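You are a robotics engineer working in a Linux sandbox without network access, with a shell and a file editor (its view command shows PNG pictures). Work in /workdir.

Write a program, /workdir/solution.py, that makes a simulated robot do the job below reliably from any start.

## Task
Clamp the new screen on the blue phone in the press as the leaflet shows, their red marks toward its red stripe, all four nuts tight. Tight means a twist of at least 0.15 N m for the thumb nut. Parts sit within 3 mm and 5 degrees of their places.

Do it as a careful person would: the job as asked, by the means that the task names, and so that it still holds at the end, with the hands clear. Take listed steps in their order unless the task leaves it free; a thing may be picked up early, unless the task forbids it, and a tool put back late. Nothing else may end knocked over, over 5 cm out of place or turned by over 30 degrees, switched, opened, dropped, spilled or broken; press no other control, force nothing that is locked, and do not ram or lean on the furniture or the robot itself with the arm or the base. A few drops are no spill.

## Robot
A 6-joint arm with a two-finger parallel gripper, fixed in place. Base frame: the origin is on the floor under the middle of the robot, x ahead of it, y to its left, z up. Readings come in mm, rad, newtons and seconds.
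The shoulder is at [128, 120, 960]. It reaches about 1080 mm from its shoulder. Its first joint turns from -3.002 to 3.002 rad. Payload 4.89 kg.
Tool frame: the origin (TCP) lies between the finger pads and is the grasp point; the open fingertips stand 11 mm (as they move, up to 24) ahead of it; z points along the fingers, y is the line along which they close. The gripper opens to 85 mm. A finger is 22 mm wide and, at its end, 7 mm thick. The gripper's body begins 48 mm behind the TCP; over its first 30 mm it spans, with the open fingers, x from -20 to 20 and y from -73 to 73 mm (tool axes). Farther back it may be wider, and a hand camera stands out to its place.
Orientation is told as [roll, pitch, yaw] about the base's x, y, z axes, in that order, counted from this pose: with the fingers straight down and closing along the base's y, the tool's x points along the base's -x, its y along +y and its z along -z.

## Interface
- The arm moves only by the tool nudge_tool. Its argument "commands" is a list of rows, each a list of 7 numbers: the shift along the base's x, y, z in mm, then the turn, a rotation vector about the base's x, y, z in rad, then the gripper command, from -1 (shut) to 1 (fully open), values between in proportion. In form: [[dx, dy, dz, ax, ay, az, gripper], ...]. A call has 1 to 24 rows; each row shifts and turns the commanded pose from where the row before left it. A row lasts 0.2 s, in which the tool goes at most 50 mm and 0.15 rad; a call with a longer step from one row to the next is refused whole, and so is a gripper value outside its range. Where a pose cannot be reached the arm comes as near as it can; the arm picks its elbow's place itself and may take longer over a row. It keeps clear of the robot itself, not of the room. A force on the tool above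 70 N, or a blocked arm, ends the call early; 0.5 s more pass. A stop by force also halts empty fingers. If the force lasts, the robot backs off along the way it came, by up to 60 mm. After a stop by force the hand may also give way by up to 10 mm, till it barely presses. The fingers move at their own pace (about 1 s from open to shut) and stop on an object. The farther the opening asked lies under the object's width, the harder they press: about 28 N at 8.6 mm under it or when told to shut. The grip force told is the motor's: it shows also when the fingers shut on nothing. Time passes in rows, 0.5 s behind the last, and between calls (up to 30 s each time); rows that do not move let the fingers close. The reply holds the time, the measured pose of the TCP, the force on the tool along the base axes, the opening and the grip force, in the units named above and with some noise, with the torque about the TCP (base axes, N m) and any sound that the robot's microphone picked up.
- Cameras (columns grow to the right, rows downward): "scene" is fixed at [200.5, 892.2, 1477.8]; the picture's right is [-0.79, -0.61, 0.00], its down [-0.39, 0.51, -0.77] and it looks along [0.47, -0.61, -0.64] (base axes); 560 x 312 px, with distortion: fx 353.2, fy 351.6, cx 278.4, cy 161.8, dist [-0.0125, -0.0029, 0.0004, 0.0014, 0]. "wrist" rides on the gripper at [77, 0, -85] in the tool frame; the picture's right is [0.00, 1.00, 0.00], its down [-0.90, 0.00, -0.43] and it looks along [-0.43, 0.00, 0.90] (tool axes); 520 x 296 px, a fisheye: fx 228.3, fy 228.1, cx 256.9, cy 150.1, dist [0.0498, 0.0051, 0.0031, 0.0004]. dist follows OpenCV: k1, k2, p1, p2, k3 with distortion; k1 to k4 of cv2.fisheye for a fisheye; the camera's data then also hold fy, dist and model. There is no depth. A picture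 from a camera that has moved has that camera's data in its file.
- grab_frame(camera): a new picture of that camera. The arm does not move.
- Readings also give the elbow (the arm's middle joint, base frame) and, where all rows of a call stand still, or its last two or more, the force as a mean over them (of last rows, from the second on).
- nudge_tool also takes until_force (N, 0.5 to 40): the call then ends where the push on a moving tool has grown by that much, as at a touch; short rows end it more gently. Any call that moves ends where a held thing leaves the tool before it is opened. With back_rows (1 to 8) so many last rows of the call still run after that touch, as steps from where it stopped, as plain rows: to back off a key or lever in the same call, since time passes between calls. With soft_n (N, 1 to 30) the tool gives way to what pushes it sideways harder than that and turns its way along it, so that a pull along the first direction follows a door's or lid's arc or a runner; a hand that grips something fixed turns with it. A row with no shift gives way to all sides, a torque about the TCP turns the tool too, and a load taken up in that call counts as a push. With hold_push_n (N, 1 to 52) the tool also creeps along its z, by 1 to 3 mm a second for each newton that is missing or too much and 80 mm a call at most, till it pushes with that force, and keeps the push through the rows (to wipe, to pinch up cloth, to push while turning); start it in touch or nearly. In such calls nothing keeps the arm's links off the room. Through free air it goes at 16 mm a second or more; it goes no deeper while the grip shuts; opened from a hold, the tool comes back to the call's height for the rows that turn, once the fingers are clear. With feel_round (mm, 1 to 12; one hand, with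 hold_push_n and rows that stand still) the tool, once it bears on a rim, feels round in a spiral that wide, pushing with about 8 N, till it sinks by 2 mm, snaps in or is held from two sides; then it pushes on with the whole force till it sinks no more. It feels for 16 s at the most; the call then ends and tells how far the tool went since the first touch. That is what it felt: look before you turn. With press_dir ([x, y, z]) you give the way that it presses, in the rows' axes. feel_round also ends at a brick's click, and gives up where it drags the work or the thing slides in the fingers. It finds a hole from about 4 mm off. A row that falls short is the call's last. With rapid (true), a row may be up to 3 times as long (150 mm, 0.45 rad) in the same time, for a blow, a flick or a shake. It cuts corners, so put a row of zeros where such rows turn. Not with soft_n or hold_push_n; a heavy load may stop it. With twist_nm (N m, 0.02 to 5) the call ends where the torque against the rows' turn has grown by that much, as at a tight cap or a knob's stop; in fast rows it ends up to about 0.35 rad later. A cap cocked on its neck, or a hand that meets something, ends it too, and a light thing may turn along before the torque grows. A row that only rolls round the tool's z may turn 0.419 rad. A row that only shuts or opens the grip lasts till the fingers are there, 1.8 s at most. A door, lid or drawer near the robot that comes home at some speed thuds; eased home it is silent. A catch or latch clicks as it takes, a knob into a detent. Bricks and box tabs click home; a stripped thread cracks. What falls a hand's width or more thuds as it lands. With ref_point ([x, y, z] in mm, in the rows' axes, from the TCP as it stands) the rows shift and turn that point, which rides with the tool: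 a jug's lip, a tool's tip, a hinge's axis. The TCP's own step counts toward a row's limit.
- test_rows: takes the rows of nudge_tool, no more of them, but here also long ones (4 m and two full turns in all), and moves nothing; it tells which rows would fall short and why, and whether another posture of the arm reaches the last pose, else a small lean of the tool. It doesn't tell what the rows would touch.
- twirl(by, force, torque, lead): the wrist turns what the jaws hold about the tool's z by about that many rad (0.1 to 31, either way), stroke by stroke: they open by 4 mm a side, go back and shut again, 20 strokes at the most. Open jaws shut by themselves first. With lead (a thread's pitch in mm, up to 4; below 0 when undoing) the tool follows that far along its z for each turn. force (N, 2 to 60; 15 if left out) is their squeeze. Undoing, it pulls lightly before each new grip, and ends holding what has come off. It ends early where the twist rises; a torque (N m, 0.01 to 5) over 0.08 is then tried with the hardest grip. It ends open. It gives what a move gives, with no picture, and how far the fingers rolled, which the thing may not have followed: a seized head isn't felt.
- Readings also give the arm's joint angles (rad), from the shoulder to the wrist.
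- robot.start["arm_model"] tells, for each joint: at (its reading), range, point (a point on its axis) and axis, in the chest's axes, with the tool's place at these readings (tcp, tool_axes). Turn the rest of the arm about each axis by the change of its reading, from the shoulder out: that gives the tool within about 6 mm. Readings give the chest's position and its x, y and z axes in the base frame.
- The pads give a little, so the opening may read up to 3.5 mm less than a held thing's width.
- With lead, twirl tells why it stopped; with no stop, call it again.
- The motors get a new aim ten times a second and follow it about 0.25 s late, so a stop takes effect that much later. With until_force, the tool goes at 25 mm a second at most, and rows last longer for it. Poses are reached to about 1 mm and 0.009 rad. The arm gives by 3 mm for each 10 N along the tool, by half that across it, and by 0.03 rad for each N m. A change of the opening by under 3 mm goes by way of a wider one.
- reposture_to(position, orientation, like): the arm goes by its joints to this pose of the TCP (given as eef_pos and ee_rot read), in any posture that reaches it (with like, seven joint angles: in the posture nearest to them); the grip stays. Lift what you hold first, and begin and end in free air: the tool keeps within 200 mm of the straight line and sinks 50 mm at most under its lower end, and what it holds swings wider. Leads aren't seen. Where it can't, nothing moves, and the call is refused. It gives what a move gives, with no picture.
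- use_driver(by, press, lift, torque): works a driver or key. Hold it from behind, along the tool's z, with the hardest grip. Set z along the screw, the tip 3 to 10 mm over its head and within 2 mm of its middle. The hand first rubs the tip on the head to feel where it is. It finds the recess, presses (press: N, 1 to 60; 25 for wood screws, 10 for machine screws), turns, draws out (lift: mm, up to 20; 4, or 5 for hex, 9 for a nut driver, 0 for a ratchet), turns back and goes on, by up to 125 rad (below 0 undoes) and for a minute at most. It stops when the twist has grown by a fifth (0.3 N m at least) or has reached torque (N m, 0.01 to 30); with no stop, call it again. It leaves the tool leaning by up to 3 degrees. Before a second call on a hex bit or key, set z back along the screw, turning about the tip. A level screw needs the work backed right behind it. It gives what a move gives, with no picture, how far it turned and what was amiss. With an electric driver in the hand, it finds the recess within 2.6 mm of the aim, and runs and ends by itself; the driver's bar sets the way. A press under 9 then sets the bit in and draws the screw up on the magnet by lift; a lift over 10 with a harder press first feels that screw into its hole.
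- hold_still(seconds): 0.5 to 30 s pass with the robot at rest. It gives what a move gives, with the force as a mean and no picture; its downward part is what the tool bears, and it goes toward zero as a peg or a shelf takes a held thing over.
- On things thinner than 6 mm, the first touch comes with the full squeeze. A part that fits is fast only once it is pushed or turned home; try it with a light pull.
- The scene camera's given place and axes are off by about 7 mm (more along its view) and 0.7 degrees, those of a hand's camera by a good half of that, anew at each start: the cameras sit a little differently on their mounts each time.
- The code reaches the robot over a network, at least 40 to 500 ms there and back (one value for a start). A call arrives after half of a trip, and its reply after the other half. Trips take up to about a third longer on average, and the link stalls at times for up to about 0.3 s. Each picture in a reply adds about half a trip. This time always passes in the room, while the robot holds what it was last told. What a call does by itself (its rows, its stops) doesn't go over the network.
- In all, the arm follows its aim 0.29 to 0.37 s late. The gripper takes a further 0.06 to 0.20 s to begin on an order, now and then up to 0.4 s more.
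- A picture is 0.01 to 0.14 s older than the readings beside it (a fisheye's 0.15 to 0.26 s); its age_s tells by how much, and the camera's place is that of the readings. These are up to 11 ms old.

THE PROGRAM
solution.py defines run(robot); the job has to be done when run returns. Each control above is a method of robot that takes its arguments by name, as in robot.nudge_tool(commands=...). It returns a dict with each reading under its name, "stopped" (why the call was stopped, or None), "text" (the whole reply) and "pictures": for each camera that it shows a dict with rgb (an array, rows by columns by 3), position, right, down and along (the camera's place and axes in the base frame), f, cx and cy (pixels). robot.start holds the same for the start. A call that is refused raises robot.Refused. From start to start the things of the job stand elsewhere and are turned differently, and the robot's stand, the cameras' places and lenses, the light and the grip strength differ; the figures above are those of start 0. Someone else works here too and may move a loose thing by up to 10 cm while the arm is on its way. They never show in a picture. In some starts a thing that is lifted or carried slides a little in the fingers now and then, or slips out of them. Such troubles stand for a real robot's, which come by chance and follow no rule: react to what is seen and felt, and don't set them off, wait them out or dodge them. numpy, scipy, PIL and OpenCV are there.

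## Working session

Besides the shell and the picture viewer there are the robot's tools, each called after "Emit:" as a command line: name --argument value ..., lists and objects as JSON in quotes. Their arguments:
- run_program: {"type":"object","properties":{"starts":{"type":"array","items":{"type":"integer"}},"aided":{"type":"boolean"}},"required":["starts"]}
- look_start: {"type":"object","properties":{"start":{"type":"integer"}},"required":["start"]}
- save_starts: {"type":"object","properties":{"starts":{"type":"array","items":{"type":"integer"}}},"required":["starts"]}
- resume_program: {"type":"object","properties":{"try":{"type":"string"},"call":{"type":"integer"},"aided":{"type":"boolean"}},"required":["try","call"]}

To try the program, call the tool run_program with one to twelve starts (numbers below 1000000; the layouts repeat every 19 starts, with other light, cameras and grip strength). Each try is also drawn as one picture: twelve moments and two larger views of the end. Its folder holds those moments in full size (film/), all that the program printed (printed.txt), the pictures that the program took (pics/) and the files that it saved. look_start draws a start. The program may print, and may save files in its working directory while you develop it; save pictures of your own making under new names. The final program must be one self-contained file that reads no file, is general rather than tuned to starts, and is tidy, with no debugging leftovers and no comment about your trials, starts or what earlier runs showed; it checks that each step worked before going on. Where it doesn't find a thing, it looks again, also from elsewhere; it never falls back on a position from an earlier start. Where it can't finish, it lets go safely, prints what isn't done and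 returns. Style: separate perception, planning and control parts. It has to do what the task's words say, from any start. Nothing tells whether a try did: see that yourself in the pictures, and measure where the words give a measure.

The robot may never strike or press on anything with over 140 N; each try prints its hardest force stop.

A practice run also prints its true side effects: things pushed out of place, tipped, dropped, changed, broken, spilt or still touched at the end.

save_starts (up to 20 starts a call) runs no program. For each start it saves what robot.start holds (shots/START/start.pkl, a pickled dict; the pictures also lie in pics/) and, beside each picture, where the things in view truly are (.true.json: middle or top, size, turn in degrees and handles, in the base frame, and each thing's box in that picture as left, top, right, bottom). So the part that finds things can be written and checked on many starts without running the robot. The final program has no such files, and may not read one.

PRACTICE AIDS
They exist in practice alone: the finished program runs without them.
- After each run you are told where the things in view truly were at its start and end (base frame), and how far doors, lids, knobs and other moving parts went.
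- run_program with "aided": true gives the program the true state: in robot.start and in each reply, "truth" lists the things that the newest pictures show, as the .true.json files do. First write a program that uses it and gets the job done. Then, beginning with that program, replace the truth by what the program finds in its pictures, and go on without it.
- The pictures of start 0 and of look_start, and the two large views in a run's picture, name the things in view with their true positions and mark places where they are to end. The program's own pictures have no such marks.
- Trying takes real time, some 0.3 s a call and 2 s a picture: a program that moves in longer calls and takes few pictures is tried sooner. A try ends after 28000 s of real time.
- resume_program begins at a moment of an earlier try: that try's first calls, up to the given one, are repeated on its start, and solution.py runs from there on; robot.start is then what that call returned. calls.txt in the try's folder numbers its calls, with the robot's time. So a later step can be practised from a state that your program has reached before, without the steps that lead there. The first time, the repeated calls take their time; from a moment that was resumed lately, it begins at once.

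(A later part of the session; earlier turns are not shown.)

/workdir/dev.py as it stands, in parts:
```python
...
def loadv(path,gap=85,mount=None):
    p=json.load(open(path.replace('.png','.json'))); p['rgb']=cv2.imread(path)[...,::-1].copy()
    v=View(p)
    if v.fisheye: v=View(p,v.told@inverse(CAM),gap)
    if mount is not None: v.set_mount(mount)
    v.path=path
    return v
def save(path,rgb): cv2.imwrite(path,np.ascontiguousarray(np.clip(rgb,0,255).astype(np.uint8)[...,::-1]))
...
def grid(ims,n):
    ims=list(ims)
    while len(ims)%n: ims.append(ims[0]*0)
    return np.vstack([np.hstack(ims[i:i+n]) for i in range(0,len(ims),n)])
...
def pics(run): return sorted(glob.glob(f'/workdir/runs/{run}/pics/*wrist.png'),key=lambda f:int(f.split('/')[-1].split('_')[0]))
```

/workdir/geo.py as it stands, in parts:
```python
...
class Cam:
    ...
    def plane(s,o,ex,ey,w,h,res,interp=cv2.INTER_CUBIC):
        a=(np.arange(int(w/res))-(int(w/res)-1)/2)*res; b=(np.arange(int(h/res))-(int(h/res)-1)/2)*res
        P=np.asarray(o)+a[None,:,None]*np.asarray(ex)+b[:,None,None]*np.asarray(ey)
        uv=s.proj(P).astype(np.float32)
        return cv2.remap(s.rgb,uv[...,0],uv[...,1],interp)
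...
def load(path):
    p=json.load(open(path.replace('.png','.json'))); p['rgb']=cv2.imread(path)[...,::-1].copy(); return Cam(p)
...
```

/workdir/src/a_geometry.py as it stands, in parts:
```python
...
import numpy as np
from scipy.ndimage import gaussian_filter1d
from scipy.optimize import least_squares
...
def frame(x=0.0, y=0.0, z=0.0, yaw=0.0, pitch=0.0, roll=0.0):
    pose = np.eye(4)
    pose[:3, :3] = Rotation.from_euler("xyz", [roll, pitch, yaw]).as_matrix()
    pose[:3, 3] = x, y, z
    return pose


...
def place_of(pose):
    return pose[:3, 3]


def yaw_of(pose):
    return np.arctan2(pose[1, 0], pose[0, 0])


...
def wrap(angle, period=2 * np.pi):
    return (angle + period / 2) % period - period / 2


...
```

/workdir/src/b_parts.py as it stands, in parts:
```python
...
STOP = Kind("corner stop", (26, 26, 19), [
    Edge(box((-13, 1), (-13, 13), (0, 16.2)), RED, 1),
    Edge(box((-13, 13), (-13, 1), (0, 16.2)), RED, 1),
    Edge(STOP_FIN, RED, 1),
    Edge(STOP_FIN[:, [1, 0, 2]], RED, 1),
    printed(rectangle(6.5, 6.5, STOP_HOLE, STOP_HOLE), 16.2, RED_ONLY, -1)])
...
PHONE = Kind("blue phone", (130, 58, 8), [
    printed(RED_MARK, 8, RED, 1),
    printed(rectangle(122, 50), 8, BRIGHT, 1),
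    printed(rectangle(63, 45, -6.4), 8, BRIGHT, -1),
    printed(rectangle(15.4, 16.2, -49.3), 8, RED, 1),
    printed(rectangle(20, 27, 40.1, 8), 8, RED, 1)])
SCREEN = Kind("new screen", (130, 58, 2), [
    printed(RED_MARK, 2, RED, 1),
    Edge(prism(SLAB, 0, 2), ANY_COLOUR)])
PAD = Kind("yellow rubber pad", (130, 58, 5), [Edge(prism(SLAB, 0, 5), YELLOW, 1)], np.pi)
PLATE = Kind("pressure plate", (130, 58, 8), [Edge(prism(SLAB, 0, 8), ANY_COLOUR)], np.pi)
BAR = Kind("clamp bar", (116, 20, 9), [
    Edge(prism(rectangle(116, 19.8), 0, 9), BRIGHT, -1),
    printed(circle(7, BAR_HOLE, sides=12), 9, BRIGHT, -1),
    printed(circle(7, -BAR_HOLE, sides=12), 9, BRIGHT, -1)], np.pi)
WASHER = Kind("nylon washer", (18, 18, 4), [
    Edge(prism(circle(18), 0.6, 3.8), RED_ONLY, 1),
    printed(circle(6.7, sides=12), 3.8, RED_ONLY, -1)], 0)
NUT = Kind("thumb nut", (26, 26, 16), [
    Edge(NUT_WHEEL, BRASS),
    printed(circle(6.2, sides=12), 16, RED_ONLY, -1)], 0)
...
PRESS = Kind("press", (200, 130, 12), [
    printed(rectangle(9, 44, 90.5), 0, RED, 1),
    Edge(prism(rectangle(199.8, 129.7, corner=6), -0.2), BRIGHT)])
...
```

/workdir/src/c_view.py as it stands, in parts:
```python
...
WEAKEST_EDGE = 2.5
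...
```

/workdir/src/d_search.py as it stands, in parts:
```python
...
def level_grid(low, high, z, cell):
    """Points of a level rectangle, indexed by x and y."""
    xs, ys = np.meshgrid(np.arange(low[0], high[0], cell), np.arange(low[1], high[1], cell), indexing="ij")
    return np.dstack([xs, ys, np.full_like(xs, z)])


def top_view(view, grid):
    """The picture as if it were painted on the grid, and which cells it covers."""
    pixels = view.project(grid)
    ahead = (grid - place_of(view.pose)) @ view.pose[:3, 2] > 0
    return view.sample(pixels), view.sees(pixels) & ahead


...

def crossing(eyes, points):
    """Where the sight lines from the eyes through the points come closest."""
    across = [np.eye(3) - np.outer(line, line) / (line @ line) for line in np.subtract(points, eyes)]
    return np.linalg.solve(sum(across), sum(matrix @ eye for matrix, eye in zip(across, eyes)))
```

Emit:
run_program --starts '[29,30,31,32,33,34,35,36,37]'

```text
start 29: the program ran to its end; ended at 49 s after 39 calls; force stops 0; side effects: none; picture: runs/010_start29/film.png
truly, at the start (base frame, mm): blue phone middle [611.0, 451.0, 756.0], turned -91.0 degrees; new screen middle [612.0, 543.0, 753.0], turned -91.0 degrees; yellow rubber pad middle [765.0, 449.0, 754.0], turned -91.0 degrees; pressure plate middle [766.0, 541.0, 756.0], turned -91.0 degrees; clamp bar middle [779.0, 83.0, 744.0], turned -81.0 degrees; clamp bar middle [833.0, 128.0, 744.0], turned -83.0 degrees; corner stop middle [646.0, 179.0, 749.0], turned 155.0 degrees; nylon washer middle [709.0, 201.0, 754.0], turned -84.0 degrees; corner stop middle [579.0, 91.0, 749.0], turned -110.0 degrees; nylon washer middle [714.0, 155.0, 754.0], turned -84.0 degrees; corner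 stop middle [652.0, 49.0, 749.0], turned -94.0 degrees; nylon washer middle [719.0, 109.0, 754.0], turned -84.0 degrees; corner stop middle [776.0, 226.0, 749.0], turned 20.0 degrees; nylon washer middle [724.0, 63.0, 754.0], turned -84.0 degrees; thumb nut middle [582.0, 329.0, 748.0], turned -30.0 degrees; thumb nut middle [641.0, 102.0, 748.0], turned 37.0 degrees
truly, at the end (base frame, mm): blue phone middle [611.0, 451.0, 756.0], turned -91.0 degrees; new screen middle [612.0, 543.0, 753.0], turned -91.0 degrees; yellow rubber pad middle [765.0, 449.0, 754.0], turned -91.0 degrees; pressure plate middle [766.0, 541.0, 756.0], turned -91.0 degrees; clamp bar middle [779.0, 83.0, 744.0], turned -81.0 degrees; clamp bar middle [833.0, 128.0, 744.0], turned -83.0 degrees; corner stop middle [646.0, 179.0, 749.0], turned 155.0 degrees; nylon washer middle [709.0, 201.0, 754.0], turned -84.0 degrees; corner stop middle [579.0, 91.0, 749.0], turned -110.0 degrees; nylon washer middle [714.0, 155.0, 754.0], turned -84.0 degrees; corner stop middle [652.0, 49.0, 749.0], turned -94.0 degrees; nylon washer middle [719.0, 109.0, 754.0], turned -84.0 degrees; corner stop middle [776.0, 226.0, 749.0], turned 20.0 degrees; nylon washer middle [724.0, 63.0, 754.0], turned -84.0 degrees; thumb nut middle [582.0, 329.0, 748.0], turned -30.0 degrees; thumb nut middle [641.0, 102.0, 748.0], turned 37.0 degrees
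[755. 449. 764.]

start 30: the program ran to its end; ended at 54 s after 39 calls; force stops 0; side effects: none; picture: runs/010_start30/film.png
truly, at the start (base frame, mm): blue phone middle [658.0, 454.0, 756.0], turned -89.0 degrees; new screen middle [656.0, 546.0, 753.0], turned -89.0 degrees; yellow rubber pad middle [812.0, 457.0, 754.0], turned -89.0 degrees; pressure plate middle [810.0, 549.0, 756.0], turned -89.0 degrees; clamp bar middle [827.0, 79.0, 744.0], turned -98.0 degrees; clamp bar middle [880.0, 125.0, 744.0], turned -94.0 degrees; corner stop middle [646.0, 257.0, 749.0], turned 28.0 degrees; nylon washer middle [767.0, 185.0, 754.0], turned -88.0 degrees; corner stop middle [687.0, 84.0, 749.0], turned -171.0 degrees; nylon washer middle [768.0, 139.0, 754.0], turned -88.0 degrees; corner stop middle [676.0, 139.0, 749.0], turned -120.0 degrees; nylon washer middle [769.0, 93.0, 754.0], turned -88.0 degrees; corner stop middle [620.0, 105.0, 749.0], turned 143.0 degrees; nylon washer middle [771.0, 47.0, 754.0], turned -88.0 degrees; thumb nut middle [829.0, 192.0, 748.0], turned -103.0 degrees; thumb nut middle [626.0, 347.0, 748.0], turned -121.0 degrees
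truly, at the end (base frame, mm): blue phone middle [658.0, 454.0, 756.0], turned -89.0 degrees; new screen middle [656.0, 546.0, 753.0], turned -89.0 degrees; yellow rubber pad middle [812.0, 457.0, 754.0], turned -89.0 degrees; pressure plate middle [810.0, 549.0, 756.0], turned -89.0 degrees; clamp bar middle [827.0, 79.0, 744.0], turned -98.0 degrees; clamp bar middle [880.0, 125.0, 744.0], turned -94.0 degrees; corner stop middle [646.0, 257.0, 749.0], turned 28.0 degrees; nylon washer middle [767.0, 185.0, 754.0], turned -88.0 degrees; corner stop middle [687.0, 84.0, 749.0], turned -171.0 degrees; nylon washer middle [768.0, 139.0, 754.0], turned -88.0 degrees; corner stop middle [676.0, 139.0, 749.0], turned -120.0 degrees; nylon washer middle [769.0, 93.0, 754.0], turned -88.0 degrees; corner stop middle [620.0, 105.0, 749.0], turned 143.0 degrees; nylon washer middle [771.0, 47.0, 754.0], turned -88.0 degrees; thumb nut middle [829.0, 192.0, 748.0], turned -103.0 degrees; thumb nut middle [626.0, 347.0, 748.0], turned -121.0 degrees
[805. 453. 759.]

start 31: the program ran to its end; ended at 53 s after 39 calls; force stops 0; side effects: none; picture: runs/010_start31/film.png
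truly, at the start (base frame, mm): blue phone middle [625.0, 436.0, 756.0], turned -88.0 degrees; new screen middle [622.0, 528.0, 753.0], turned -88.0 degrees; yellow rubber pad middle [779.0, 440.0, 754.0], turned -88.0 degrees; pressure plate middle [776.0, 532.0, 756.0], turned -88.0 degrees; clamp bar middle [777.0, 128.0, 744.0], turned -90.0 degrees; clamp bar middle [876.0, 40.0, 744.0], turned 173.0 degrees; corner stop middle [627.0, 164.0, 749.0], turned -70.0 degrees; nylon washer middle [714.0, 197.0, 754.0], turned -90.0 degrees; corner stop middle [560.0, 301.0, 749.0], turned 86.0 degrees; nylon washer middle [714.0, 151.0, 754.0], turned -90.0 degrees; corner stop middle [589.0, 230.0, 749.0], turned 20.0 degrees; nylon washer middle [715.0, 105.0, 754.0], turned -90.0 degrees; corner stop middle [560.0, 137.0, 749.0], turned 121.0 degrees; nylon washer middle [715.0, 59.0, 754.0], turned -90.0 degrees; thumb nut middle [654.0, 81.0, 748.0], turned -60.0 degrees; thumb nut middle [833.0, 341.0, 748.0], turned -59.0 degrees
truly, at the end (base frame, mm): blue phone middle [625.0, 436.0, 756.0], turned -88.0 degrees; new screen middle [622.0, 528.0, 753.0], turned -88.0 degrees; yellow rubber pad middle [779.0, 440.0, 754.0], turned -88.0 degrees; pressure plate middle [776.0, 532.0, 756.0], turned -88.0 degrees; clamp bar middle [777.0, 128.0, 744.0], turned -90.0 degrees; clamp bar middle [876.0, 40.0, 744.0], turned 173.0 degrees; corner stop middle [627.0, 164.0, 749.0], turned -70.0 degrees; nylon washer middle [714.0, 197.0, 754.0], turned -90.0 degrees; corner stop middle [560.0, 301.0, 749.0], turned 86.0 degrees; nylon washer middle [714.0, 151.0, 754.0], turned -90.0 degrees; corner stop middle [589.0, 230.0, 749.0], turned 20.0 degrees;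 nylon washer middle [715.0, 105.0, 754.0], turned -90.0 degrees; corner stop middle [560.0, 137.0, 749.0], turned 121.0 degrees; nylon washer middle [715.0, 59.0, 754.0], turned -90.0 degrees; thumb nut middle [654.0, 81.0, 748.0], turned -60.0 degrees; thumb nut middle [833.0, 341.0, 748.0], turned -59.0 degrees
[768. 437. 768.]

start 32: the program ran to its end; ended at 50 s after 39 calls; force stops 0; side effects: none; picture: runs/010_start32/film.png
truly, at the start (base frame, mm): blue phone middle [662.0, 428.0, 756.0], turned -86.0 degrees; new screen middle [656.0, 520.0, 753.0], turned -86.0 degrees; yellow rubber pad middle [816.0, 438.0, 754.0], turned -86.0 degrees; pressure plate middle [809.0, 530.0, 756.0], turned -86.0 degrees; clamp bar middle [828.0, 152.0, 744.0], turned -87.0 degrees; clamp bar middle [884.0, 151.0, 744.0], turned -88.0 degrees; corner stop middle [696.0, 197.0, 749.0], turned -103.0 degrees; nylon washer middle [776.0, 203.0, 754.0], turned -89.0 degrees; corner stop middle [713.0, 114.0, 749.0], turned -90.0 degrees; nylon washer middle [777.0, 157.0, 754.0], turned -89.0 degrees; corner stop middle [649.0, 271.0, 749.0], turned -22.0 degrees; nylon washer middle [778.0, 111.0, 754.0], turned -89.0 degrees; corner stop middle [653.0, 97.0, 749.0], turned 12.0 degrees; nylon washer middle [778.0, 65.0, 754.0], turned -89.0 degrees; thumb nut middle [612.0, 197.0, 748.0], turned -107.0 degrees; thumb nut middle [944.0, 57.0, 748.0], turned 168.0 degrees
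truly, at the end (base frame, mm): blue phone middle [662.0, 428.0, 756.0], turned -86.0 degrees; new screen middle [656.0, 520.0, 753.0], turned -86.0 degrees; yellow rubber pad middle [816.0, 438.0, 754.0], turned -86.0 degrees; pressure plate middle [809.0, 530.0, 756.0], turned -86.0 degrees; clamp bar middle [828.0, 152.0, 744.0], turned -87.0 degrees; clamp bar middle [884.0, 151.0, 744.0], turned -88.0 degrees; corner stop middle [696.0, 197.0, 749.0], turned -103.0 degrees; nylon washer middle [776.0, 203.0, 754.0], turned -89.0 degrees; corner stop middle [713.0, 114.0, 749.0], turned -90.0 degrees; nylon washer middle [777.0, 157.0, 754.0], turned -89.0 degrees; corner stop middle [649.0, 271.0, 749.0], turned -22.0 degrees; nylon washer middle [778.0, 111.0, 754.0], turned -89.0 degrees; corner stop middle [653.0, 97.0, 749.0], turned 12.0 degrees; nylon washer middle [778.0, 65.0, 754.0], turned -89.0 degrees; thumb nut middle [612.0, 197.0, 748.0], turned -107.0 degrees; thumb nut middle [944.0, 57.0, 748.0], turned 168.0 degrees
[824. 441. 750.]

start 33: the program ran to its end; ended at 50 s after 39 calls; force stops 0; side effects: none; picture: runs/010_start33/film.png
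truly, at the start (base frame, mm): blue phone middle [713.0, 452.0, 756.0], turned -96.0 degrees; new screen middle [722.0, 544.0, 753.0], turned -96.0 degrees; yellow rubber pad middle [866.0, 436.0, 754.0], turned -96.0 degrees; pressure plate middle [876.0, 528.0, 756.0], turned -96.0 degrees; clamp bar middle [884.0, 156.0, 744.0], turned -90.0 degrees; clamp bar middle [934.0, 181.0, 744.0], turned -92.0 degrees; corner stop middle [737.0, 221.0, 749.0], turned -22.0 degrees; corner stop middle [691.0, 152.0, 749.0], turned -109.0 degrees; corner stop middle [930.0, 294.0, 749.0], turned 147.0 degrees; corner stop middle [665.0, 293.0, 749.0], turned 147.0 degrees; thumb nut middle [925.0, 14.0, 748.0], turned -150.0 degrees; thumb nut middle [668.0, 237.0, 748.0], turned 101.0 degrees; thumb nut middle [774.0, 113.0, 748.0], turned -87.0 degrees; thumb nut middle [716.0, 48.0, 748.0], turned 131.0 degrees
truly, at the end (base frame, mm): blue phone middle [713.0, 452.0, 756.0], turned -96.0 degrees; new screen middle [722.0, 544.0, 753.0], turned -96.0 degrees; yellow rubber pad middle [866.0, 436.0, 754.0], turned -96.0 degrees; pressure plate middle [876.0, 528.0, 756.0], turned -96.0 degrees; clamp bar middle [884.0, 156.0, 744.0], turned -90.0 degrees; clamp bar middle [934.0, 181.0, 744.0], turned -92.0 degrees; corner stop middle [737.0, 221.0, 749.0], turned -22.0 degrees; nylon washer middle [828.0, 180.0, 754.0], turned -88.0 degrees; corner stop middle [691.0, 152.0, 749.0], turned -109.0 degrees; nylon washer middle [829.0, 134.0, 754.0], turned -88.0 degrees; corner stop middle [930.0, 294.0, 749.0], turned 147.0 degrees; nylon washer middle [831.0, 88.0, 754.0], turned -88.0 degrees; corner stop middle [665.0, 293.0, 749.0], turned 147.0 degrees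; nylon washer middle [832.0, 42.0, 754.0], turned -88.0 degrees; thumb nut middle [925.0, 14.0, 748.0], turned -150.0 degrees; thumb nut middle [668.0, 237.0, 748.0], turned 101.0 degrees
[853. 433. 770.]

start 34: the program ran to its end; ended at 50 s after 39 calls; force stops 0; side effects: none; picture: runs/010_start34/film.png
truly, at the start (base frame, mm): blue phone middle [554.0, 557.0, 756.0], turned -92.0 degrees; new screen middle [557.0, 649.0, 753.0], turned -92.0 degrees; yellow rubber pad middle [708.0, 553.0, 754.0], turned -92.0 degrees; pressure plate middle [711.0, 645.0, 756.0], turned -92.0 degrees; clamp bar middle [738.0, 231.0, 744.0], turned -94.0 degrees; clamp bar middle [782.0, 235.0, 744.0], turned -91.0 degrees; corner stop middle [520.0, 247.0, 749.0], turned -118.0 degrees; nylon washer middle [677.0, 286.0, 754.0], turned -93.0 degrees; corner stop middle [614.0, 308.0, 749.0], turned 17.0 degrees; nylon washer middle [675.0, 240.0, 754.0], turned -93.0 degrees; corner stop middle [843.0, 142.0, 749.0], turned 162.0 degrees; nylon washer middle [672.0, 195.0, 754.0], turned -93.0 degrees; corner stop middle [519.0, 362.0, 749.0], turned 163.0 degrees; nylon washer middle [670.0, 149.0, 754.0], turned -93.0 degrees; thumb nut middle [767.0, 114.0, 748.0], turned 64.0 degrees; thumb nut middle [553.0, 184.0, 748.0], turned -32.0 degrees
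truly, at the end (base frame, mm): blue phone middle [554.0, 557.0, 756.0], turned -92.0 degrees; new screen middle [557.0, 649.0, 753.0], turned -92.0 degrees; yellow rubber pad middle [708.0, 553.0, 754.0], turned -92.0 degrees; pressure plate middle [711.0, 645.0, 756.0], turned -92.0 degrees; clamp bar middle [738.0, 231.0, 744.0], turned -94.0 degrees; clamp bar middle [782.0, 235.0, 744.0], turned -91.0 degrees; corner stop middle [520.0, 247.0, 749.0], turned -118.0 degrees; nylon washer middle [677.0, 286.0, 754.0], turned -93.0 degrees; corner stop middle [614.0, 308.0, 749.0], turned 17.0 degrees; nylon washer middle [675.0, 240.0, 754.0], turned -93.0 degrees; corner stop middle [843.0, 142.0, 749.0], turned 162.0 degrees; nylon washer middle [672.0, 195.0, 754.0], turned -93.0 degrees; corner stop middle [519.0, 362.0, 749.0], turned 163.0 degrees; nylon washer middle [670.0, 149.0, 754.0], turned -93.0 degrees; thumb nut middle [767.0, 114.0, 748.0], turned 64.0 degrees; thumb nut middle [553.0, 184.0, 748.0], turned -32.0 degrees
[707. 545. 760.]

start 35: the program ran to its end; ended at 55 s after 39 calls; force stops 0; side effects: none; picture: runs/010_start35/film.png
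truly, at the start (base frame, mm): blue phone middle [675.0, 491.0, 756.0], turned -90.0 degrees; new screen middle [676.0, 583.0, 753.0], turned -90.0 degrees; yellow rubber pad middle [829.0, 491.0, 754.0], turned -90.0 degrees; pressure plate middle [830.0, 583.0, 756.0], turned -90.0 degrees; clamp bar middle [828.0, 191.0, 744.0], turned -85.0 degrees; clamp bar middle [878.0, 243.0, 744.0], turned -96.0 degrees; corner stop middle [694.0, 76.0, 749.0], turned 26.0 degrees; nylon washer middle [772.0, 249.0, 754.0], turned -88.0 degrees; corner stop middle [715.0, 227.0, 749.0], turned 88.0 degrees; nylon washer middle [774.0, 203.0, 754.0], turned -88.0 degrees; corner stop middle [668.0, 125.0, 749.0], turned -76.0 degrees; nylon washer middle [776.0, 157.0, 754.0], turned -88.0 degrees; corner stop middle [642.0, 61.0, 749.0], turned 83.0 degrees; nylon washer middle [778.0, 111.0, 754.0], turned -88.0 degrees; thumb nut middle [594.0, 65.0, 748.0], turned -31.0 degrees; thumb nut middle [613.0, 169.0, 748.0], turned 5.0 degrees
truly, at the end (base frame, mm): blue phone middle [675.0, 491.0, 756.0], turned -90.0 degrees; new screen middle [676.0, 583.0, 753.0], turned -90.0 degrees; yellow rubber pad middle [829.0, 491.0, 754.0], turned -90.0 degrees; pressure plate middle [830.0, 583.0, 756.0], turned -90.0 degrees; clamp bar middle [828.0, 191.0, 744.0], turned -85.0 degrees; clamp bar middle [878.0, 243.0, 744.0], turned -96.0 degrees; corner stop middle [694.0, 76.0, 749.0], turned 26.0 degrees; nylon washer middle [772.0, 249.0, 754.0], turned -88.0 degrees; corner stop middle [715.0, 227.0, 749.0], turned 88.0 degrees; nylon washer middle [774.0, 203.0, 754.0], turned -88.0 degrees; corner stop middle [668.0, 125.0, 749.0], turned -76.0 degrees; nylon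 washer middle [776.0, 157.0, 754.0], turned -88.0 degrees; corner stop middle [642.0, 61.0, 749.0], turned 83.0 degrees; nylon washer middle [778.0, 111.0, 754.0], turned -88.0 degrees; thumb nut middle [594.0, 65.0, 748.0], turned -31.0 degrees; thumb nut middle [613.0, 169.0, 748.0], turned 5.0 degrees
[828. 489. 769.]

start 36: the program ran to its end; ended at 53 s after 39 calls; force stops 0; side effects: none; picture: runs/010_start36/film.png
truly, at the start (base frame, mm): blue phone middle [659.0, 400.0, 756.0], turned -88.0 degrees; new screen middle [656.0, 492.0, 753.0], turned -88.0 degrees; yellow rubber pad middle [813.0, 405.0, 754.0], turned -88.0 degrees; pressure plate middle [810.0, 497.0, 756.0], turned -88.0 degrees; clamp bar middle [830.0, 69.0, 744.0], turned -85.0 degrees; clamp bar middle [875.0, 85.0, 744.0], turned -90.0 degrees; corner stop middle [652.0, 193.0, 749.0], turned -154.0 degrees; nylon washer middle [756.0, 168.0, 754.0], turned -86.0 degrees; corner stop middle [621.0, 310.0, 749.0], turned -146.0 degrees; nylon washer middle [760.0, 122.0, 754.0], turned -86.0 degrees; corner stop middle [977.0, -9.0, 749.0], turned -17.0 degrees; nylon washer middle [763.0, 76.0, 754.0], turned -86.0 degrees; corner stop middle [654.0, 143.0, 749.0], turned -178.0 degrees; nylon washer middle [766.0, 30.0, 754.0], turned -86.0 degrees; thumb nut middle [704.0, 171.0, 748.0], turned -55.0 degrees; thumb nut middle [664.0, 86.0, 748.0], turned 124.0 degrees
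truly, at the end (base frame, mm): blue phone middle [659.0, 400.0, 756.0], turned -88.0 degrees; new screen middle [656.0, 492.0, 753.0], turned -88.0 degrees; yellow rubber pad middle [813.0, 405.0, 754.0], turned -88.0 degrees; pressure plate middle [810.0, 497.0, 756.0], turned -88.0 degrees; clamp bar middle [830.0, 69.0, 744.0], turned -85.0 degrees; clamp bar middle [875.0, 85.0, 744.0], turned -90.0 degrees; corner stop middle [652.0, 193.0, 749.0], turned -154.0 degrees; nylon washer middle [756.0, 168.0, 754.0], turned -86.0 degrees; corner stop middle [621.0, 310.0, 749.0], turned -146.0 degrees; nylon washer middle [760.0, 122.0, 754.0], turned -86.0 degrees; corner stop middle [977.0, -9.0, 749.0], turned -17.0 degrees; nylon washer middle [763.0, 76.0, 754.0], turned -86.0 degrees; corner stop middle [654.0, 143.0, 749.0], turned -178.0 degrees; nylon washer middle [766.0, 30.0, 754.0], turned -86.0 degrees; thumb nut middle [704.0, 171.0, 748.0], turned -55.0 degrees; thumb nut middle [664.0, 86.0, 748.0], turned 124.0 degrees
[800. 402. 763.]

start 37: the program ran to its end; ended at 58 s after 39 calls; force stops 0; side effects: none; picture: runs/010_start37/film.png
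truly, at the start (base frame, mm): blue phone middle [711.0, 485.0, 756.0], turned -93.0 degrees; new screen middle [715.0, 577.0, 753.0], turned -93.0 degrees; yellow rubber pad middle [865.0, 478.0, 754.0], turned -93.0 degrees; pressure plate middle [869.0, 570.0, 756.0], turned -93.0 degrees; clamp bar middle [895.0, 207.0, 744.0], turned -91.0 degrees; clamp bar middle [932.0, 185.0, 744.0], turned -91.0 degrees; corner stop middle [689.0, 152.0, 749.0], turned -148.0 degrees; nylon washer middle [810.0, 245.0, 754.0], turned -84.0 degrees; corner stop middle [956.0, 84.0, 749.0], turned -160.0 degrees; nylon washer middle [814.0, 199.0, 754.0], turned -84.0 degrees; corner stop middle [669.0, 378.0, 749.0], turned 100.0 degrees; nylon washer middle [819.0, 153.0, 754.0], turned -84.0 degrees; corner stop middle [648.0, 204.0, 749.0], turned 66.0 degrees; nylon washer middle [823.0, 108.0, 754.0], turned -84.0 degrees; thumb nut middle [688.0, 328.0, 748.0], turned -4.0 degrees; thumb nut middle [669.0, 78.0, 748.0], turned -150.0 degrees
truly, at the end (base frame, mm): blue phone middle [711.0, 485.0, 756.0], turned -93.0 degrees; new screen middle [715.0, 577.0, 753.0], turned -93.0 degrees; yellow rubber pad middle [865.0, 478.0, 754.0], turned -93.0 degrees; pressure plate middle [869.0, 570.0, 756.0], turned -93.0 degrees; clamp bar middle [895.0, 207.0, 744.0], turned -91.0 degrees; clamp bar middle [932.0, 185.0, 744.0], turned -91.0 degrees; corner stop middle [689.0, 152.0, 749.0], turned -148.0 degrees; nylon washer middle [810.0, 245.0, 754.0], turned -84.0 degrees; corner stop middle [956.0, 84.0, 749.0], turned -160.0 degrees; nylon washer middle [814.0, 199.0, 754.0], turned -84.0 degrees; corner stop middle [669.0, 378.0, 749.0], turned 100.0 degrees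; nylon washer middle [819.0, 153.0, 754.0], turned -84.0 degrees; corner stop middle [648.0, 204.0, 749.0], turned 66.0 degrees; nylon washer middle [823.0, 108.0, 754.0], turned -84.0 degrees; thumb nut middle [688.0, 328.0, 748.0], turned -4.0 degrees; thumb nut middle [669.0, 78.0, 748.0], turned -150.0 degrees
[865. 473. 773.]
```

```bash
cd /workdir; cat >> dev.py <<'EOF'
def survey_run(s): return pics(('009' if s<29 else '010')+f'_start{s}')
def truth(s):
    T=[]
    for f in sorted(glob.glob(f'/workdir/shots/{s%19}/pics/*.true.json')):
        for t in json.load(open(f))['things']:
            if not any(u['name']==t['name'] and u['centre']==t['centre'] for u in T): T.append(t)
    return T
EOF
python3 -c "
from dev import *
fs=survey_run(23); print(len(fs))
save('v/a.png',grid([cv2.resize(np.ascontiguousarray(loadv(f).rgb[::-1,::-1]),None,fx=.75,fy=.75,interpolation=cv2.INTER_AREA) for f in fs[1:13]],3))
"
```

```text
14
```

View /workdir/v/a.png

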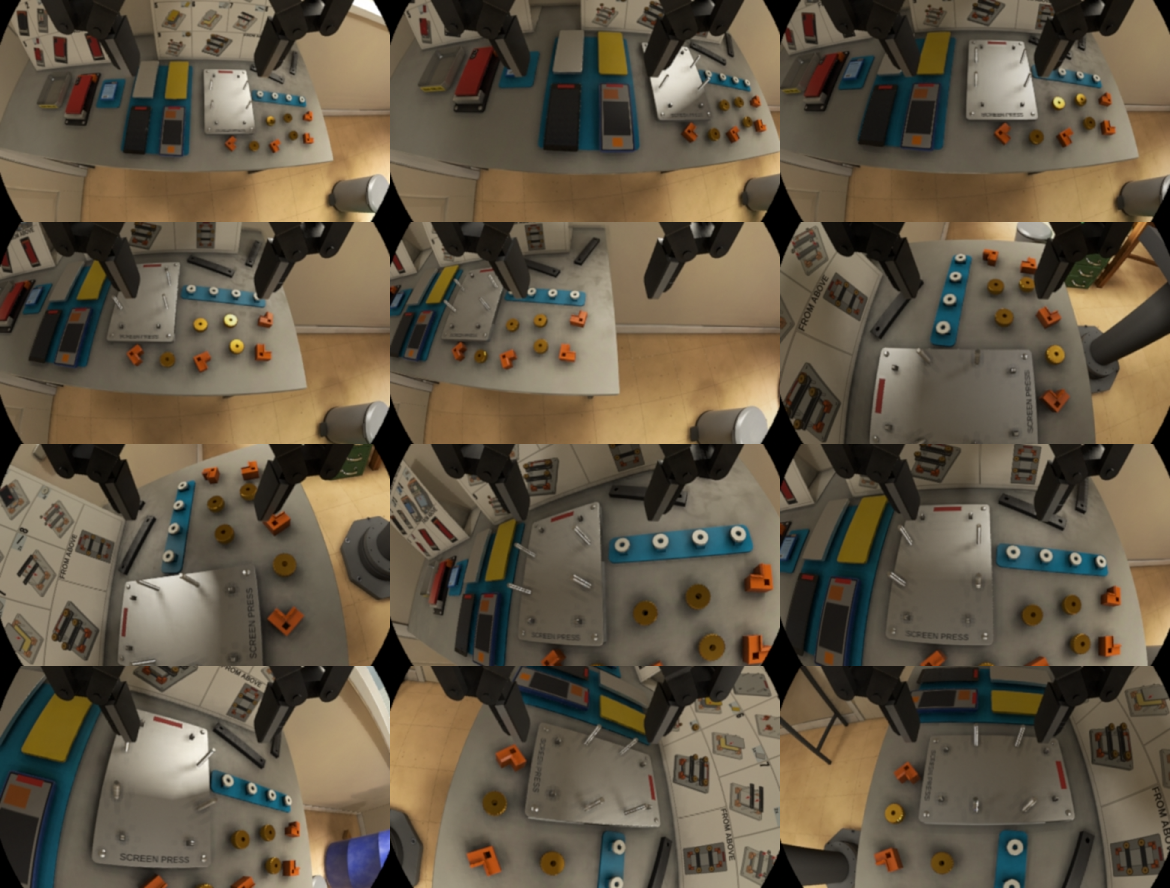

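```bash
cd /workdir; python3 - <<'EOF'
import re
s=open('src/d_search.py').read()
s=s[:s.index('def crossing')]
s+='''def edge_field(views, grid, edge):
    """Direction and sureness of the edges that the views agree on in the grid's plane.

    The numbers are complex. Where the edge's sign is open, their angles are doubled.
    """
    total, weights = np.zeros(grid.shape[:2], complex), 1e-9
    for view in views:
        rgb, seen = top_view(view, grid)
        planes = cv2.GaussianBlur(rgb, (0, 0), 0.8) @ np.array(edge.mixes, np.float32).T
        slopes = np.gradient(planes, axis=0) + 1j * np.gradient(planes, axis=1)
        if edge.sign:
            sureness = -edge.sign * slopes[..., 0] / (np.abs(slopes[..., 0]) + WEAKEST_EDGE)
        else:
            sureness = (slopes ** 2).sum(-1) / ((np.abs(slopes) ** 2).sum(-1) + WEAKEST_EDGE ** 2)
        sight = place_of(view.pose) - grid
        weight = cv2.erode(seen.astype(np.uint8), np.ones((3, 3))) * sight[..., 2] ** 3 / (sight ** 2).sum(-1) ** 2
        total, weights = total + weight * sureness, weights + weight
    return total / weights


def template(kind, spacing):
    """For each edge of a kind: the points and normals of its outline from above, as complex numbers."""
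    hulls = [cv2.convexHull(edge.corners[:, :2].astype(np.float32))[:, 0] for edge in kind.edges]
    for edge, hull in zip(kind.edges, hulls):
        corners = np.append(hull @ [1, 1j], hull[0] @ [1, 1j])
        run = np.r_[0, np.cumsum(np.abs(np.diff(corners)))]
        stations = np.arange(spacing / 2, run[-1], spacing)
        points = np.interp(stations, run, corners)
        normals = -1j * np.exp(1j * np.angle(np.diff(corners)))[np.searchsorted(run, stations) - 1]
        outer = np.ones(len(points), bool)
        for other, around in zip(kind.edges, hulls):
            if other is not edge and edge.solid and other.solid:
                outer &= [cv2.pointPolygonTest(around, (point.real, point.imag), True) < -0.1
                          for point in points + normals / 2]
        if outer.any():
            yield edge, points[outer], normals[outer]


def likely_poses(kind, views, low, high, z, count):
    """The poses in a rectangle, with the underside at height z, that match a kind best, with their scores."""
    cell = float(np.clip(kind.size[0] / 45, 1.25, 3))
    margin = 0.6 * kind.size[0]
    top = max(edge.corners[:, 2].max() for edge in kind.edges if edge.corners[:, 2].max() < 17)
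    grid = level_grid(np.subtract(low, margin), np.add(high, margin), z + top, cell)
    shape = [cv2.getOptimalDFTSize(size) for size in grid.shape[:2]]
    outlines = list(template(kind, cell / 2))
    shares = np.sqrt([len(points) for _, points, _ in outlines])
    spectra = {}
    for edge, _, _ in outlines:
        if (edge.mixes, edge.sign) not in spectra:
            spectra[edge.mixes, edge.sign] = fft2(edge_field(views, grid, edge).astype(np.complex64), shape)
    yaws = np.arange(0, kind.period or 1e-3, 3.0 * cell / kind.size[0])
    best, best_yaw = np.full(grid.shape[:2], -1.0), np.zeros(grid.shape[:2])
    for yaw in yaws:
        kernels = {key: np.zeros(shape, np.complex64) for key in spectra}
        for (edge, points, normals), share in zip(outlines, shares / shares.sum()):
            cells = np.round(points * np.exp(1j * yaw) / cell)
            np.add.at(kernels[edge.mixes, edge.sign], (cells.real.astype(int), cells.imag.astype(int)),
                      (normals * np.exp(1j * yaw)) ** (1 if edge.sign else 2) * share / len(points))
        score = ifft2(sum(spectra[key] * fft2(kernel).conj() for key, kernel in kernels.items())).real
        score = score[:grid.shape[0], :grid.shape[1]]
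        best_yaw[score > best], best = yaw, np.maximum(best, score)
    best[((grid[..., :2] < low) | (grid[..., :2] > high)).any(-1)] = -1
    found = []
    for _ in range(count):
        peak = np.unravel_index(best.argmax(), best.shape)
        found.append((float(best[peak]), frame(*grid[peak][:2], z, best_yaw[peak])))
        best[np.linalg.norm(grid - grid[peak], axis=-1) < 0.8 * kind.size[1]] = -1
    return found
'''
open('src/d_search.py','w').write(s)
s=open('src/a_geometry.py').read()
s=s.replace("from scipy.ndimage","from scipy.fft import fft2, ifft2\nfrom scipy.ndimage")
open('src/a_geometry.py','w').write(s)
EOF
cat > t2.py <<'EOF'
from dev import *
import time
for s in map(int,sys.argv[1:]):
    V=[loadv(f) for f in survey_run(s)[1:]]
    T=truth(s); pad=np.array([t for t in T if 'pad' in t['name']][0]['centre'])
    lo,hi=pad[:2]+(-300,-520),pad[:2]+(220,200)
    t0=time.time(); out=[]
    for kind,z,n in ((PRESS,752,1),(PHONE,752,1),(SCREEN,752,1),(PAD,752,1),(PLATE,752,4),(BAR,740,2),(WASHER,752,4),(STOP,740,4),(NUT,740,4)):
        c=likely_poses(kind,V[1:5],lo,hi,z,n+1)
        txt=[]
        for sc,p in c:
            m=[t for t in T if t['name']==kind.name and np.linalg.norm(np.array(t['centre'][:2])-p[:2,3])<10]
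            ok='' if m else '?'
            if m and kind is STOP and abs(wrap(np.radians(m[0]['yaw'])-yaw_of(p)))>.3: ok='Y'
            txt.append('%d%s'%(sc*100,ok))
        out.append(kind.name.split()[-1][:4]+' '+','.join(txt))
    print(s,' | '.join(out),'%.0fs'%(time.time()-t0))
EOF
python3 t2.py $(seq 19 28) > v/o1 & python3 t2.py $(seq 29 37) > v/o2; wait; cat v/o1 v/o2
```

```text
19 pres 71?,45? | phon 62,24? | scre 85,71? | pad 88,67? | plat 92?,88?,79?,77,63? | bar 47?,46,46? | wash 71,70,65,65,51? | stop 73,68,67,58,42? | nut 78?,76,75,75?,56? 10s
20 pres 88?,46? | phon 68,25? | scre 88,86? | pad 91,79? | plat 88?,84?,82,80?,59? | bar 65,58?,53? | wash 92,92,91,89,66? | stop 82,81,80,75,49? | nut 91?,90,88,85?,59? 12s
21 pres 75?,45? | phon 54,23? | scre 76,68? | pad 87,63? | plat 92?,87?,81,74?,61? | bar 51?,49?,49? | wash 70,61?,61,51,51 | stop 67,63,62,58,44? | nut 76?,68,68?,66,56? 11s
22 pres 68?,46? | phon 52,25? | scre 79,67? | pad 85,65? | plat 90?,89?,79,77?,63? | bar 53?,52?,50? | wash 57,52,44?,42?,42 | stop 66?,57?,55?,53?,42? | nut 63?,62,56,52?,51? 12s
23 pres 84?,46? | phon 66,24? | scre 82,74? | pad 89,69? | plat 92?,86,81?,79?,56? | bar 58,48?,47? | wash 87,86,86,86,66? | stop 80,79,76,75,45? | nut 89,86?,86,82?,56? 11s
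24 pres 86?,39? | phon 72,29? | scre 87,77? | pad 89,70? | plat 92?,86?,85?,84,58? | bar 54?,52?,52? | wash 87,86,86,86,68? | stop 80,74,72,59,46? | nut 90?,89,87?,87,62? 8s
25 pres 80?,50? | phon 73,26? | scre 89,81? | pad 92,78? | plat 92?,88?,84,84?,59? | bar 50,50?,49? | wash 88,86,85,82,62? | stop 79,79,76,75,49? | nut 84,83,82?,79?,63? 8s
26 pres 85?,47? | phon 74,26? | scre 88,81? | pad 92,77? | plat 92?,88,86?,85?,60? | bar 58?,53?,52? | wash 88,86,86,85,64? | stop 80,78,69,67,48? | nut 86,84?,83?,81,68? 5s
27 pres 67?,47? | phon 63,26? | scre 86,74? | pad 90,66? | plat 94?,90?,83,82?,65? | bar 57?,51?,51? | wash 64,58,57,49?,49 | stop 75,66,66,62,44? | nut 80,79?,74,69?,50? 5s
28 pres 77?,42? | phon 69,24? | scre 85,75? | pad 90,73? | plat 92?,83?,83,82?,59? | bar 54?,50?,50 | wash 86,86,84,82,60? | stop 79,78,75,63,46? | nut 84?,82,79?,76,63? 5s
29 pres 74?,54? | phon 48,28? | scre 82?,80 | pad 75?,67? | plat 79?,75?,75?,70?,59? | bar 57?,54?,54? | wash 70,64,57?,43?,42? | stop 66?,49,47,42?,42? | nut 44?,44,42?,41?,41 9s
30 pres 82?,48? | phon 69,25? | scre 88,82? | pad 90,78? | plat 88?,84?,82,82?,59? | bar 55?,54?,51? | wash 89,88,87,87,64? | stop 78,77,77,75,45? | nut 86?,81,80?,78,57? 9s
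31 pres 78?,50? | phon 69,25? | scre 87,82? | pad 91?,77? | plat 87?,82?,82?,82?,63? | bar 66?,54?,54? | wash 81,80,80,73,64? | stop 78,77,77,74,47? | nut 81?,81,73?,72?,48? 10s
32 pres 75?,48? | phon 68,26? | scre 88,76? | pad 92,72? | plat 95?,89?,88,86?,63? | bar 54?,54?,53? | wash 78,77,75,68,52? | stop 72,71,71,70,48? | nut 82?,81,72,68?,56? 11s
33 pres 79?,45? | phon 63,25? | scre 84,70? | pad 90,65? | plat 94?,87?,83,78?,66? | bar 55?,54,50? | wash 68,67,62,58,56? | stop 72,71,67,66,44? | nut 81,80?,71?,67,48? 10s
34 pres 76?,49? | phon 54,24? | scre 81?,79 | pad 79,66? | plat 79?,77,75?,70?,61? | bar 52?,51?,51? | wash 70,65,60,51?,46 | stop 62,52,52,45,43? | nut 69?,66,64,47?,39? 10s
35 pres 76?,48? | phon 66,25? | scre 83,75? | pad 89,64? | plat 95?,86?,84?,84,63? | bar 52?,50?,50? | wash 72,71,70,65,55? | stop 76,74,73,66,43? | nut 79,75,74?,72?,53? 10s
36 pres 84?,47? | phon 69,26? | scre 88,79? | pad 92,76? | plat 94?,88?,88,84?,59? | bar 56?,53?,53? | wash 89,88,87,85,63? | stop 79,78,77,61,51? | nut 90,89,89?,84?,57? 5s
37 pres 85?,43? | phon 65,25? | scre 86,74? | pad 90,69? | plat 92?,86?,85,80?,59? | bar 52?,51?,51? | wash 90,90,89,86,61? | stop 78,78,77,63,48? | nut 85,85?,84?,84,57? 5s
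```

```bash
cd /workdir; python3 -c "
from dev import *
save('v/a.png',grid([np.ascontiguousarray(loadv(survey_run(s)[i]).rgb[::-1,::-1]) for s,i in ((29,4),(29,9),(22,4),(22,9),(34,4),(27,9))],2))
for s in range(19,38): print(s,np.percentile(loadv(survey_run(s)[9]).rgb[60:250,130:390].mean(2),[10,50,90]).round(),end=' ')
"
```

```text
19 [ 39.  89. 102.] 20 [ 60. 127. 167.] 21 [ 52. 101. 125.] 22 [ 48. 107. 137.] 23 [ 40.  84. 120.] 24 [ 45.  91. 115.] 25 [ 45. 104. 125.] 26 [ 50. 111. 141.] 27 [ 45. 103. 149.] 28 [34. 80. 97.] 29 [ 56. 157. 213.] 30 [ 54. 106. 121.] 31 [ 39. 111. 147.] 32 [ 42. 104. 121.] 33 [ 37. 102. 144.] 34 [ 45. 111. 145.] 35 [ 44.  93. 136.] 36 [ 57. 122. 157.] 37 [ 36.  81. 106.] 
```

View /workdir/v/a.png

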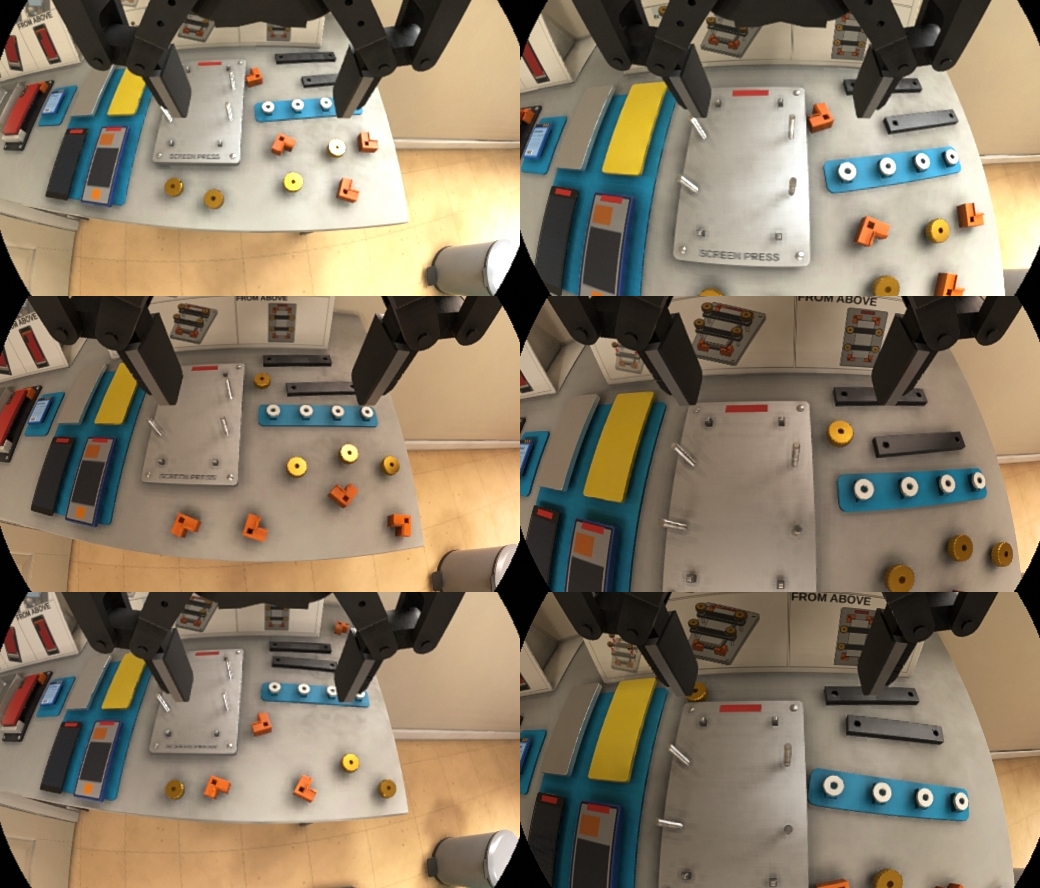

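```bash
cd /workdir; python3 -c "
from dev import *
import pickle
for s in range(19):
    d=pickle.load(open(f'shots/{s}/start.pkl','rb')); p=d['pictures']['wrist']
    print(s,(np.array(p['position'])-d['eef_pos']).round(1),np.round(p['along'],3),p['rgb'].shape,p['f'],p['cx'],p['cy'],p['dist'][:2])
for s in (19,22,29,34): p=json.load(open(survey_run(s)[3].replace('png','json'))); print(s,p)
" | cut -c1-330
```

```text
0 [-76.6  -0.7  85. ] [ 0.43 -0.   -0.9 ] (296, 520, 3) 228.3 256.9 150.1 [0.05 0.01]
1 [-77.8  -0.5  84.8] [ 0.43 -0.   -0.9 ] (296, 520, 3) 228.3 256.9 150.1 [0.05 0.01]
2 [-76.7   0.6  85.2] [ 0.43 -0.   -0.9 ] (296, 520, 3) 228.3 256.9 150.1 [0.05 0.01]
3 [-77.2  -0.7  85.2] [ 0.43  0.   -0.9 ] (296, 520, 3) 228.3 256.9 150.1 [0.05 0.01]
4 [-77.2  -0.7  84.7] [ 0.43  0.   -0.9 ] (296, 520, 3) 228.3 256.9 150.1 [0.05 0.01]
5 [-77.5  -0.6  84.9] [ 0.43 -0.   -0.9 ] (296, 520, 3) 228.3 256.9 150.1 [0.05 0.01]
6 [-76.4  -0.4  85.2] [ 0.43 -0.   -0.9 ] (296, 520, 3) 228.3 256.9 150.1 [0.05 0.01]
7 [-76.1   0.4  85. ] [ 0.43  0.   -0.9 ] (296, 520, 3) 228.3 256.9 150.1 [0.05 0.01]
8 [-77.7   0.1  84.7] [ 0.43 -0.   -0.9 ] (296, 520, 3) 228.3 256.9 150.1 [0.05 0.01]
9 [-76.3   0.4  85.1] [ 0.43  0.   -0.9 ] (296, 520, 3) 228.3 256.9 150.1 [0.05 0.01]
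10 [-76.1   0.4  85. ] [ 0.43 -0.   -0.9 ] (296, 520, 3) 228.3 256.9 150.1 [0.05 0.01]
11 [-77.1   0.8  84.6] [ 0.43 -0.   -0.9 ] (296, 520, 3) 228.3 256.9 150.1 [0.05 0.01]
12 [-76.4   0.9  84.9] [ 0.43  0.   -0.9 ] (296, 520, 3) 228.3 256.9 150.1 [0.05 0.01]
13 [-76.2  -0.6  84.9] [ 0.43 -0.   -0.9 ] (296, 520, 3) 228.3 256.9 150.1 [0.05 0.01]
14 [-77.4   0.4  84.6] [ 0.43  0.   -0.9 ] (296, 520, 3) 228.3 256.9 150.1 [0.05 0.01]
15 [-77.1  -0.5  84.9] [ 0.43  0.   -0.9 ] (296, 520, 3) 228.3 256.9 150.1 [0.05 0.01]
16 [-76.6  -0.3  84.9] [ 0.43 -0.   -0.9 ] (296, 520, 3) 228.3 256.9 150.1 [0.05 0.01]
17 [-77.3  -0.2  85.1] [ 0.43 -0.   -0.9 ] (296, 520, 3) 228.3 256.9 150.1 [0.05 0.01]
18 [-76.    0.   84.7] [ 0.43  0.   -0.9 ] (296, 520, 3) 228.3 256.9 150.1 [0.05 0.01]
19 {'position': [554.0, 452.3, 1029.3], 'right': [-0.0018, 1.0, 0.0006], 'down': [0.9022, 0.0014, 0.4313], 'along': [0.4313, 0.0013, -0.9022], 'f': 228.3, 'cx': 256.9, 'cy': 150.1, 'fy': 228.1, 'dist': [0.0498, 0.0051, 0.0031, 0.0004], 'model': 'fisheye', 'age_s': 0.253}
22 {'position': [541.3, 409.0, 1031.6], 'right': [-0.0012, 1.0, -0.0018], 'down': [0.9016, 0.0018, 0.4326], 'along': [0.4326, -0.0011, -0.9016], 'f': 228.3, 'cx': 256.9, 'cy': 150.1, 'fy': 228.1, 'dist': [0.0498, 0.0051, 0.0031, 0.0004], 'model': 'fisheye', 'age_s': 0.202}
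29 {'position': [506.5, 360.6, 1030.5], 'right': [0.0006, 1.0, 0.0003], 'down': [0.9027, -0.0007, 0.4302], 'along': [0.4302, 0.0001, -0.9027], 'f': 228.3, 'cx': 256.9, 'cy': 150.1, 'fy': 228.1, 'dist': [0.0498, 0.0051, 0.0031, 0.0004], 'model': 'fisheye', 'age_s': 0.215}
34 {'position': [462.8, 453.1, 1030.2], 'right': [0.0016, 1.0, 0.0007], 'down': [0.9028, -0.0018, 0.43], 'along': [0.43, -0.0001, -0.9028], 'f': 228.3, 'cx': 256.9, 'cy': 150.1, 'fy': 228.1, 'dist': [0.0498, 0.0051, 0.0031, 0.0004], 'model': 'fisheye', 'age_s': 0.214}
```

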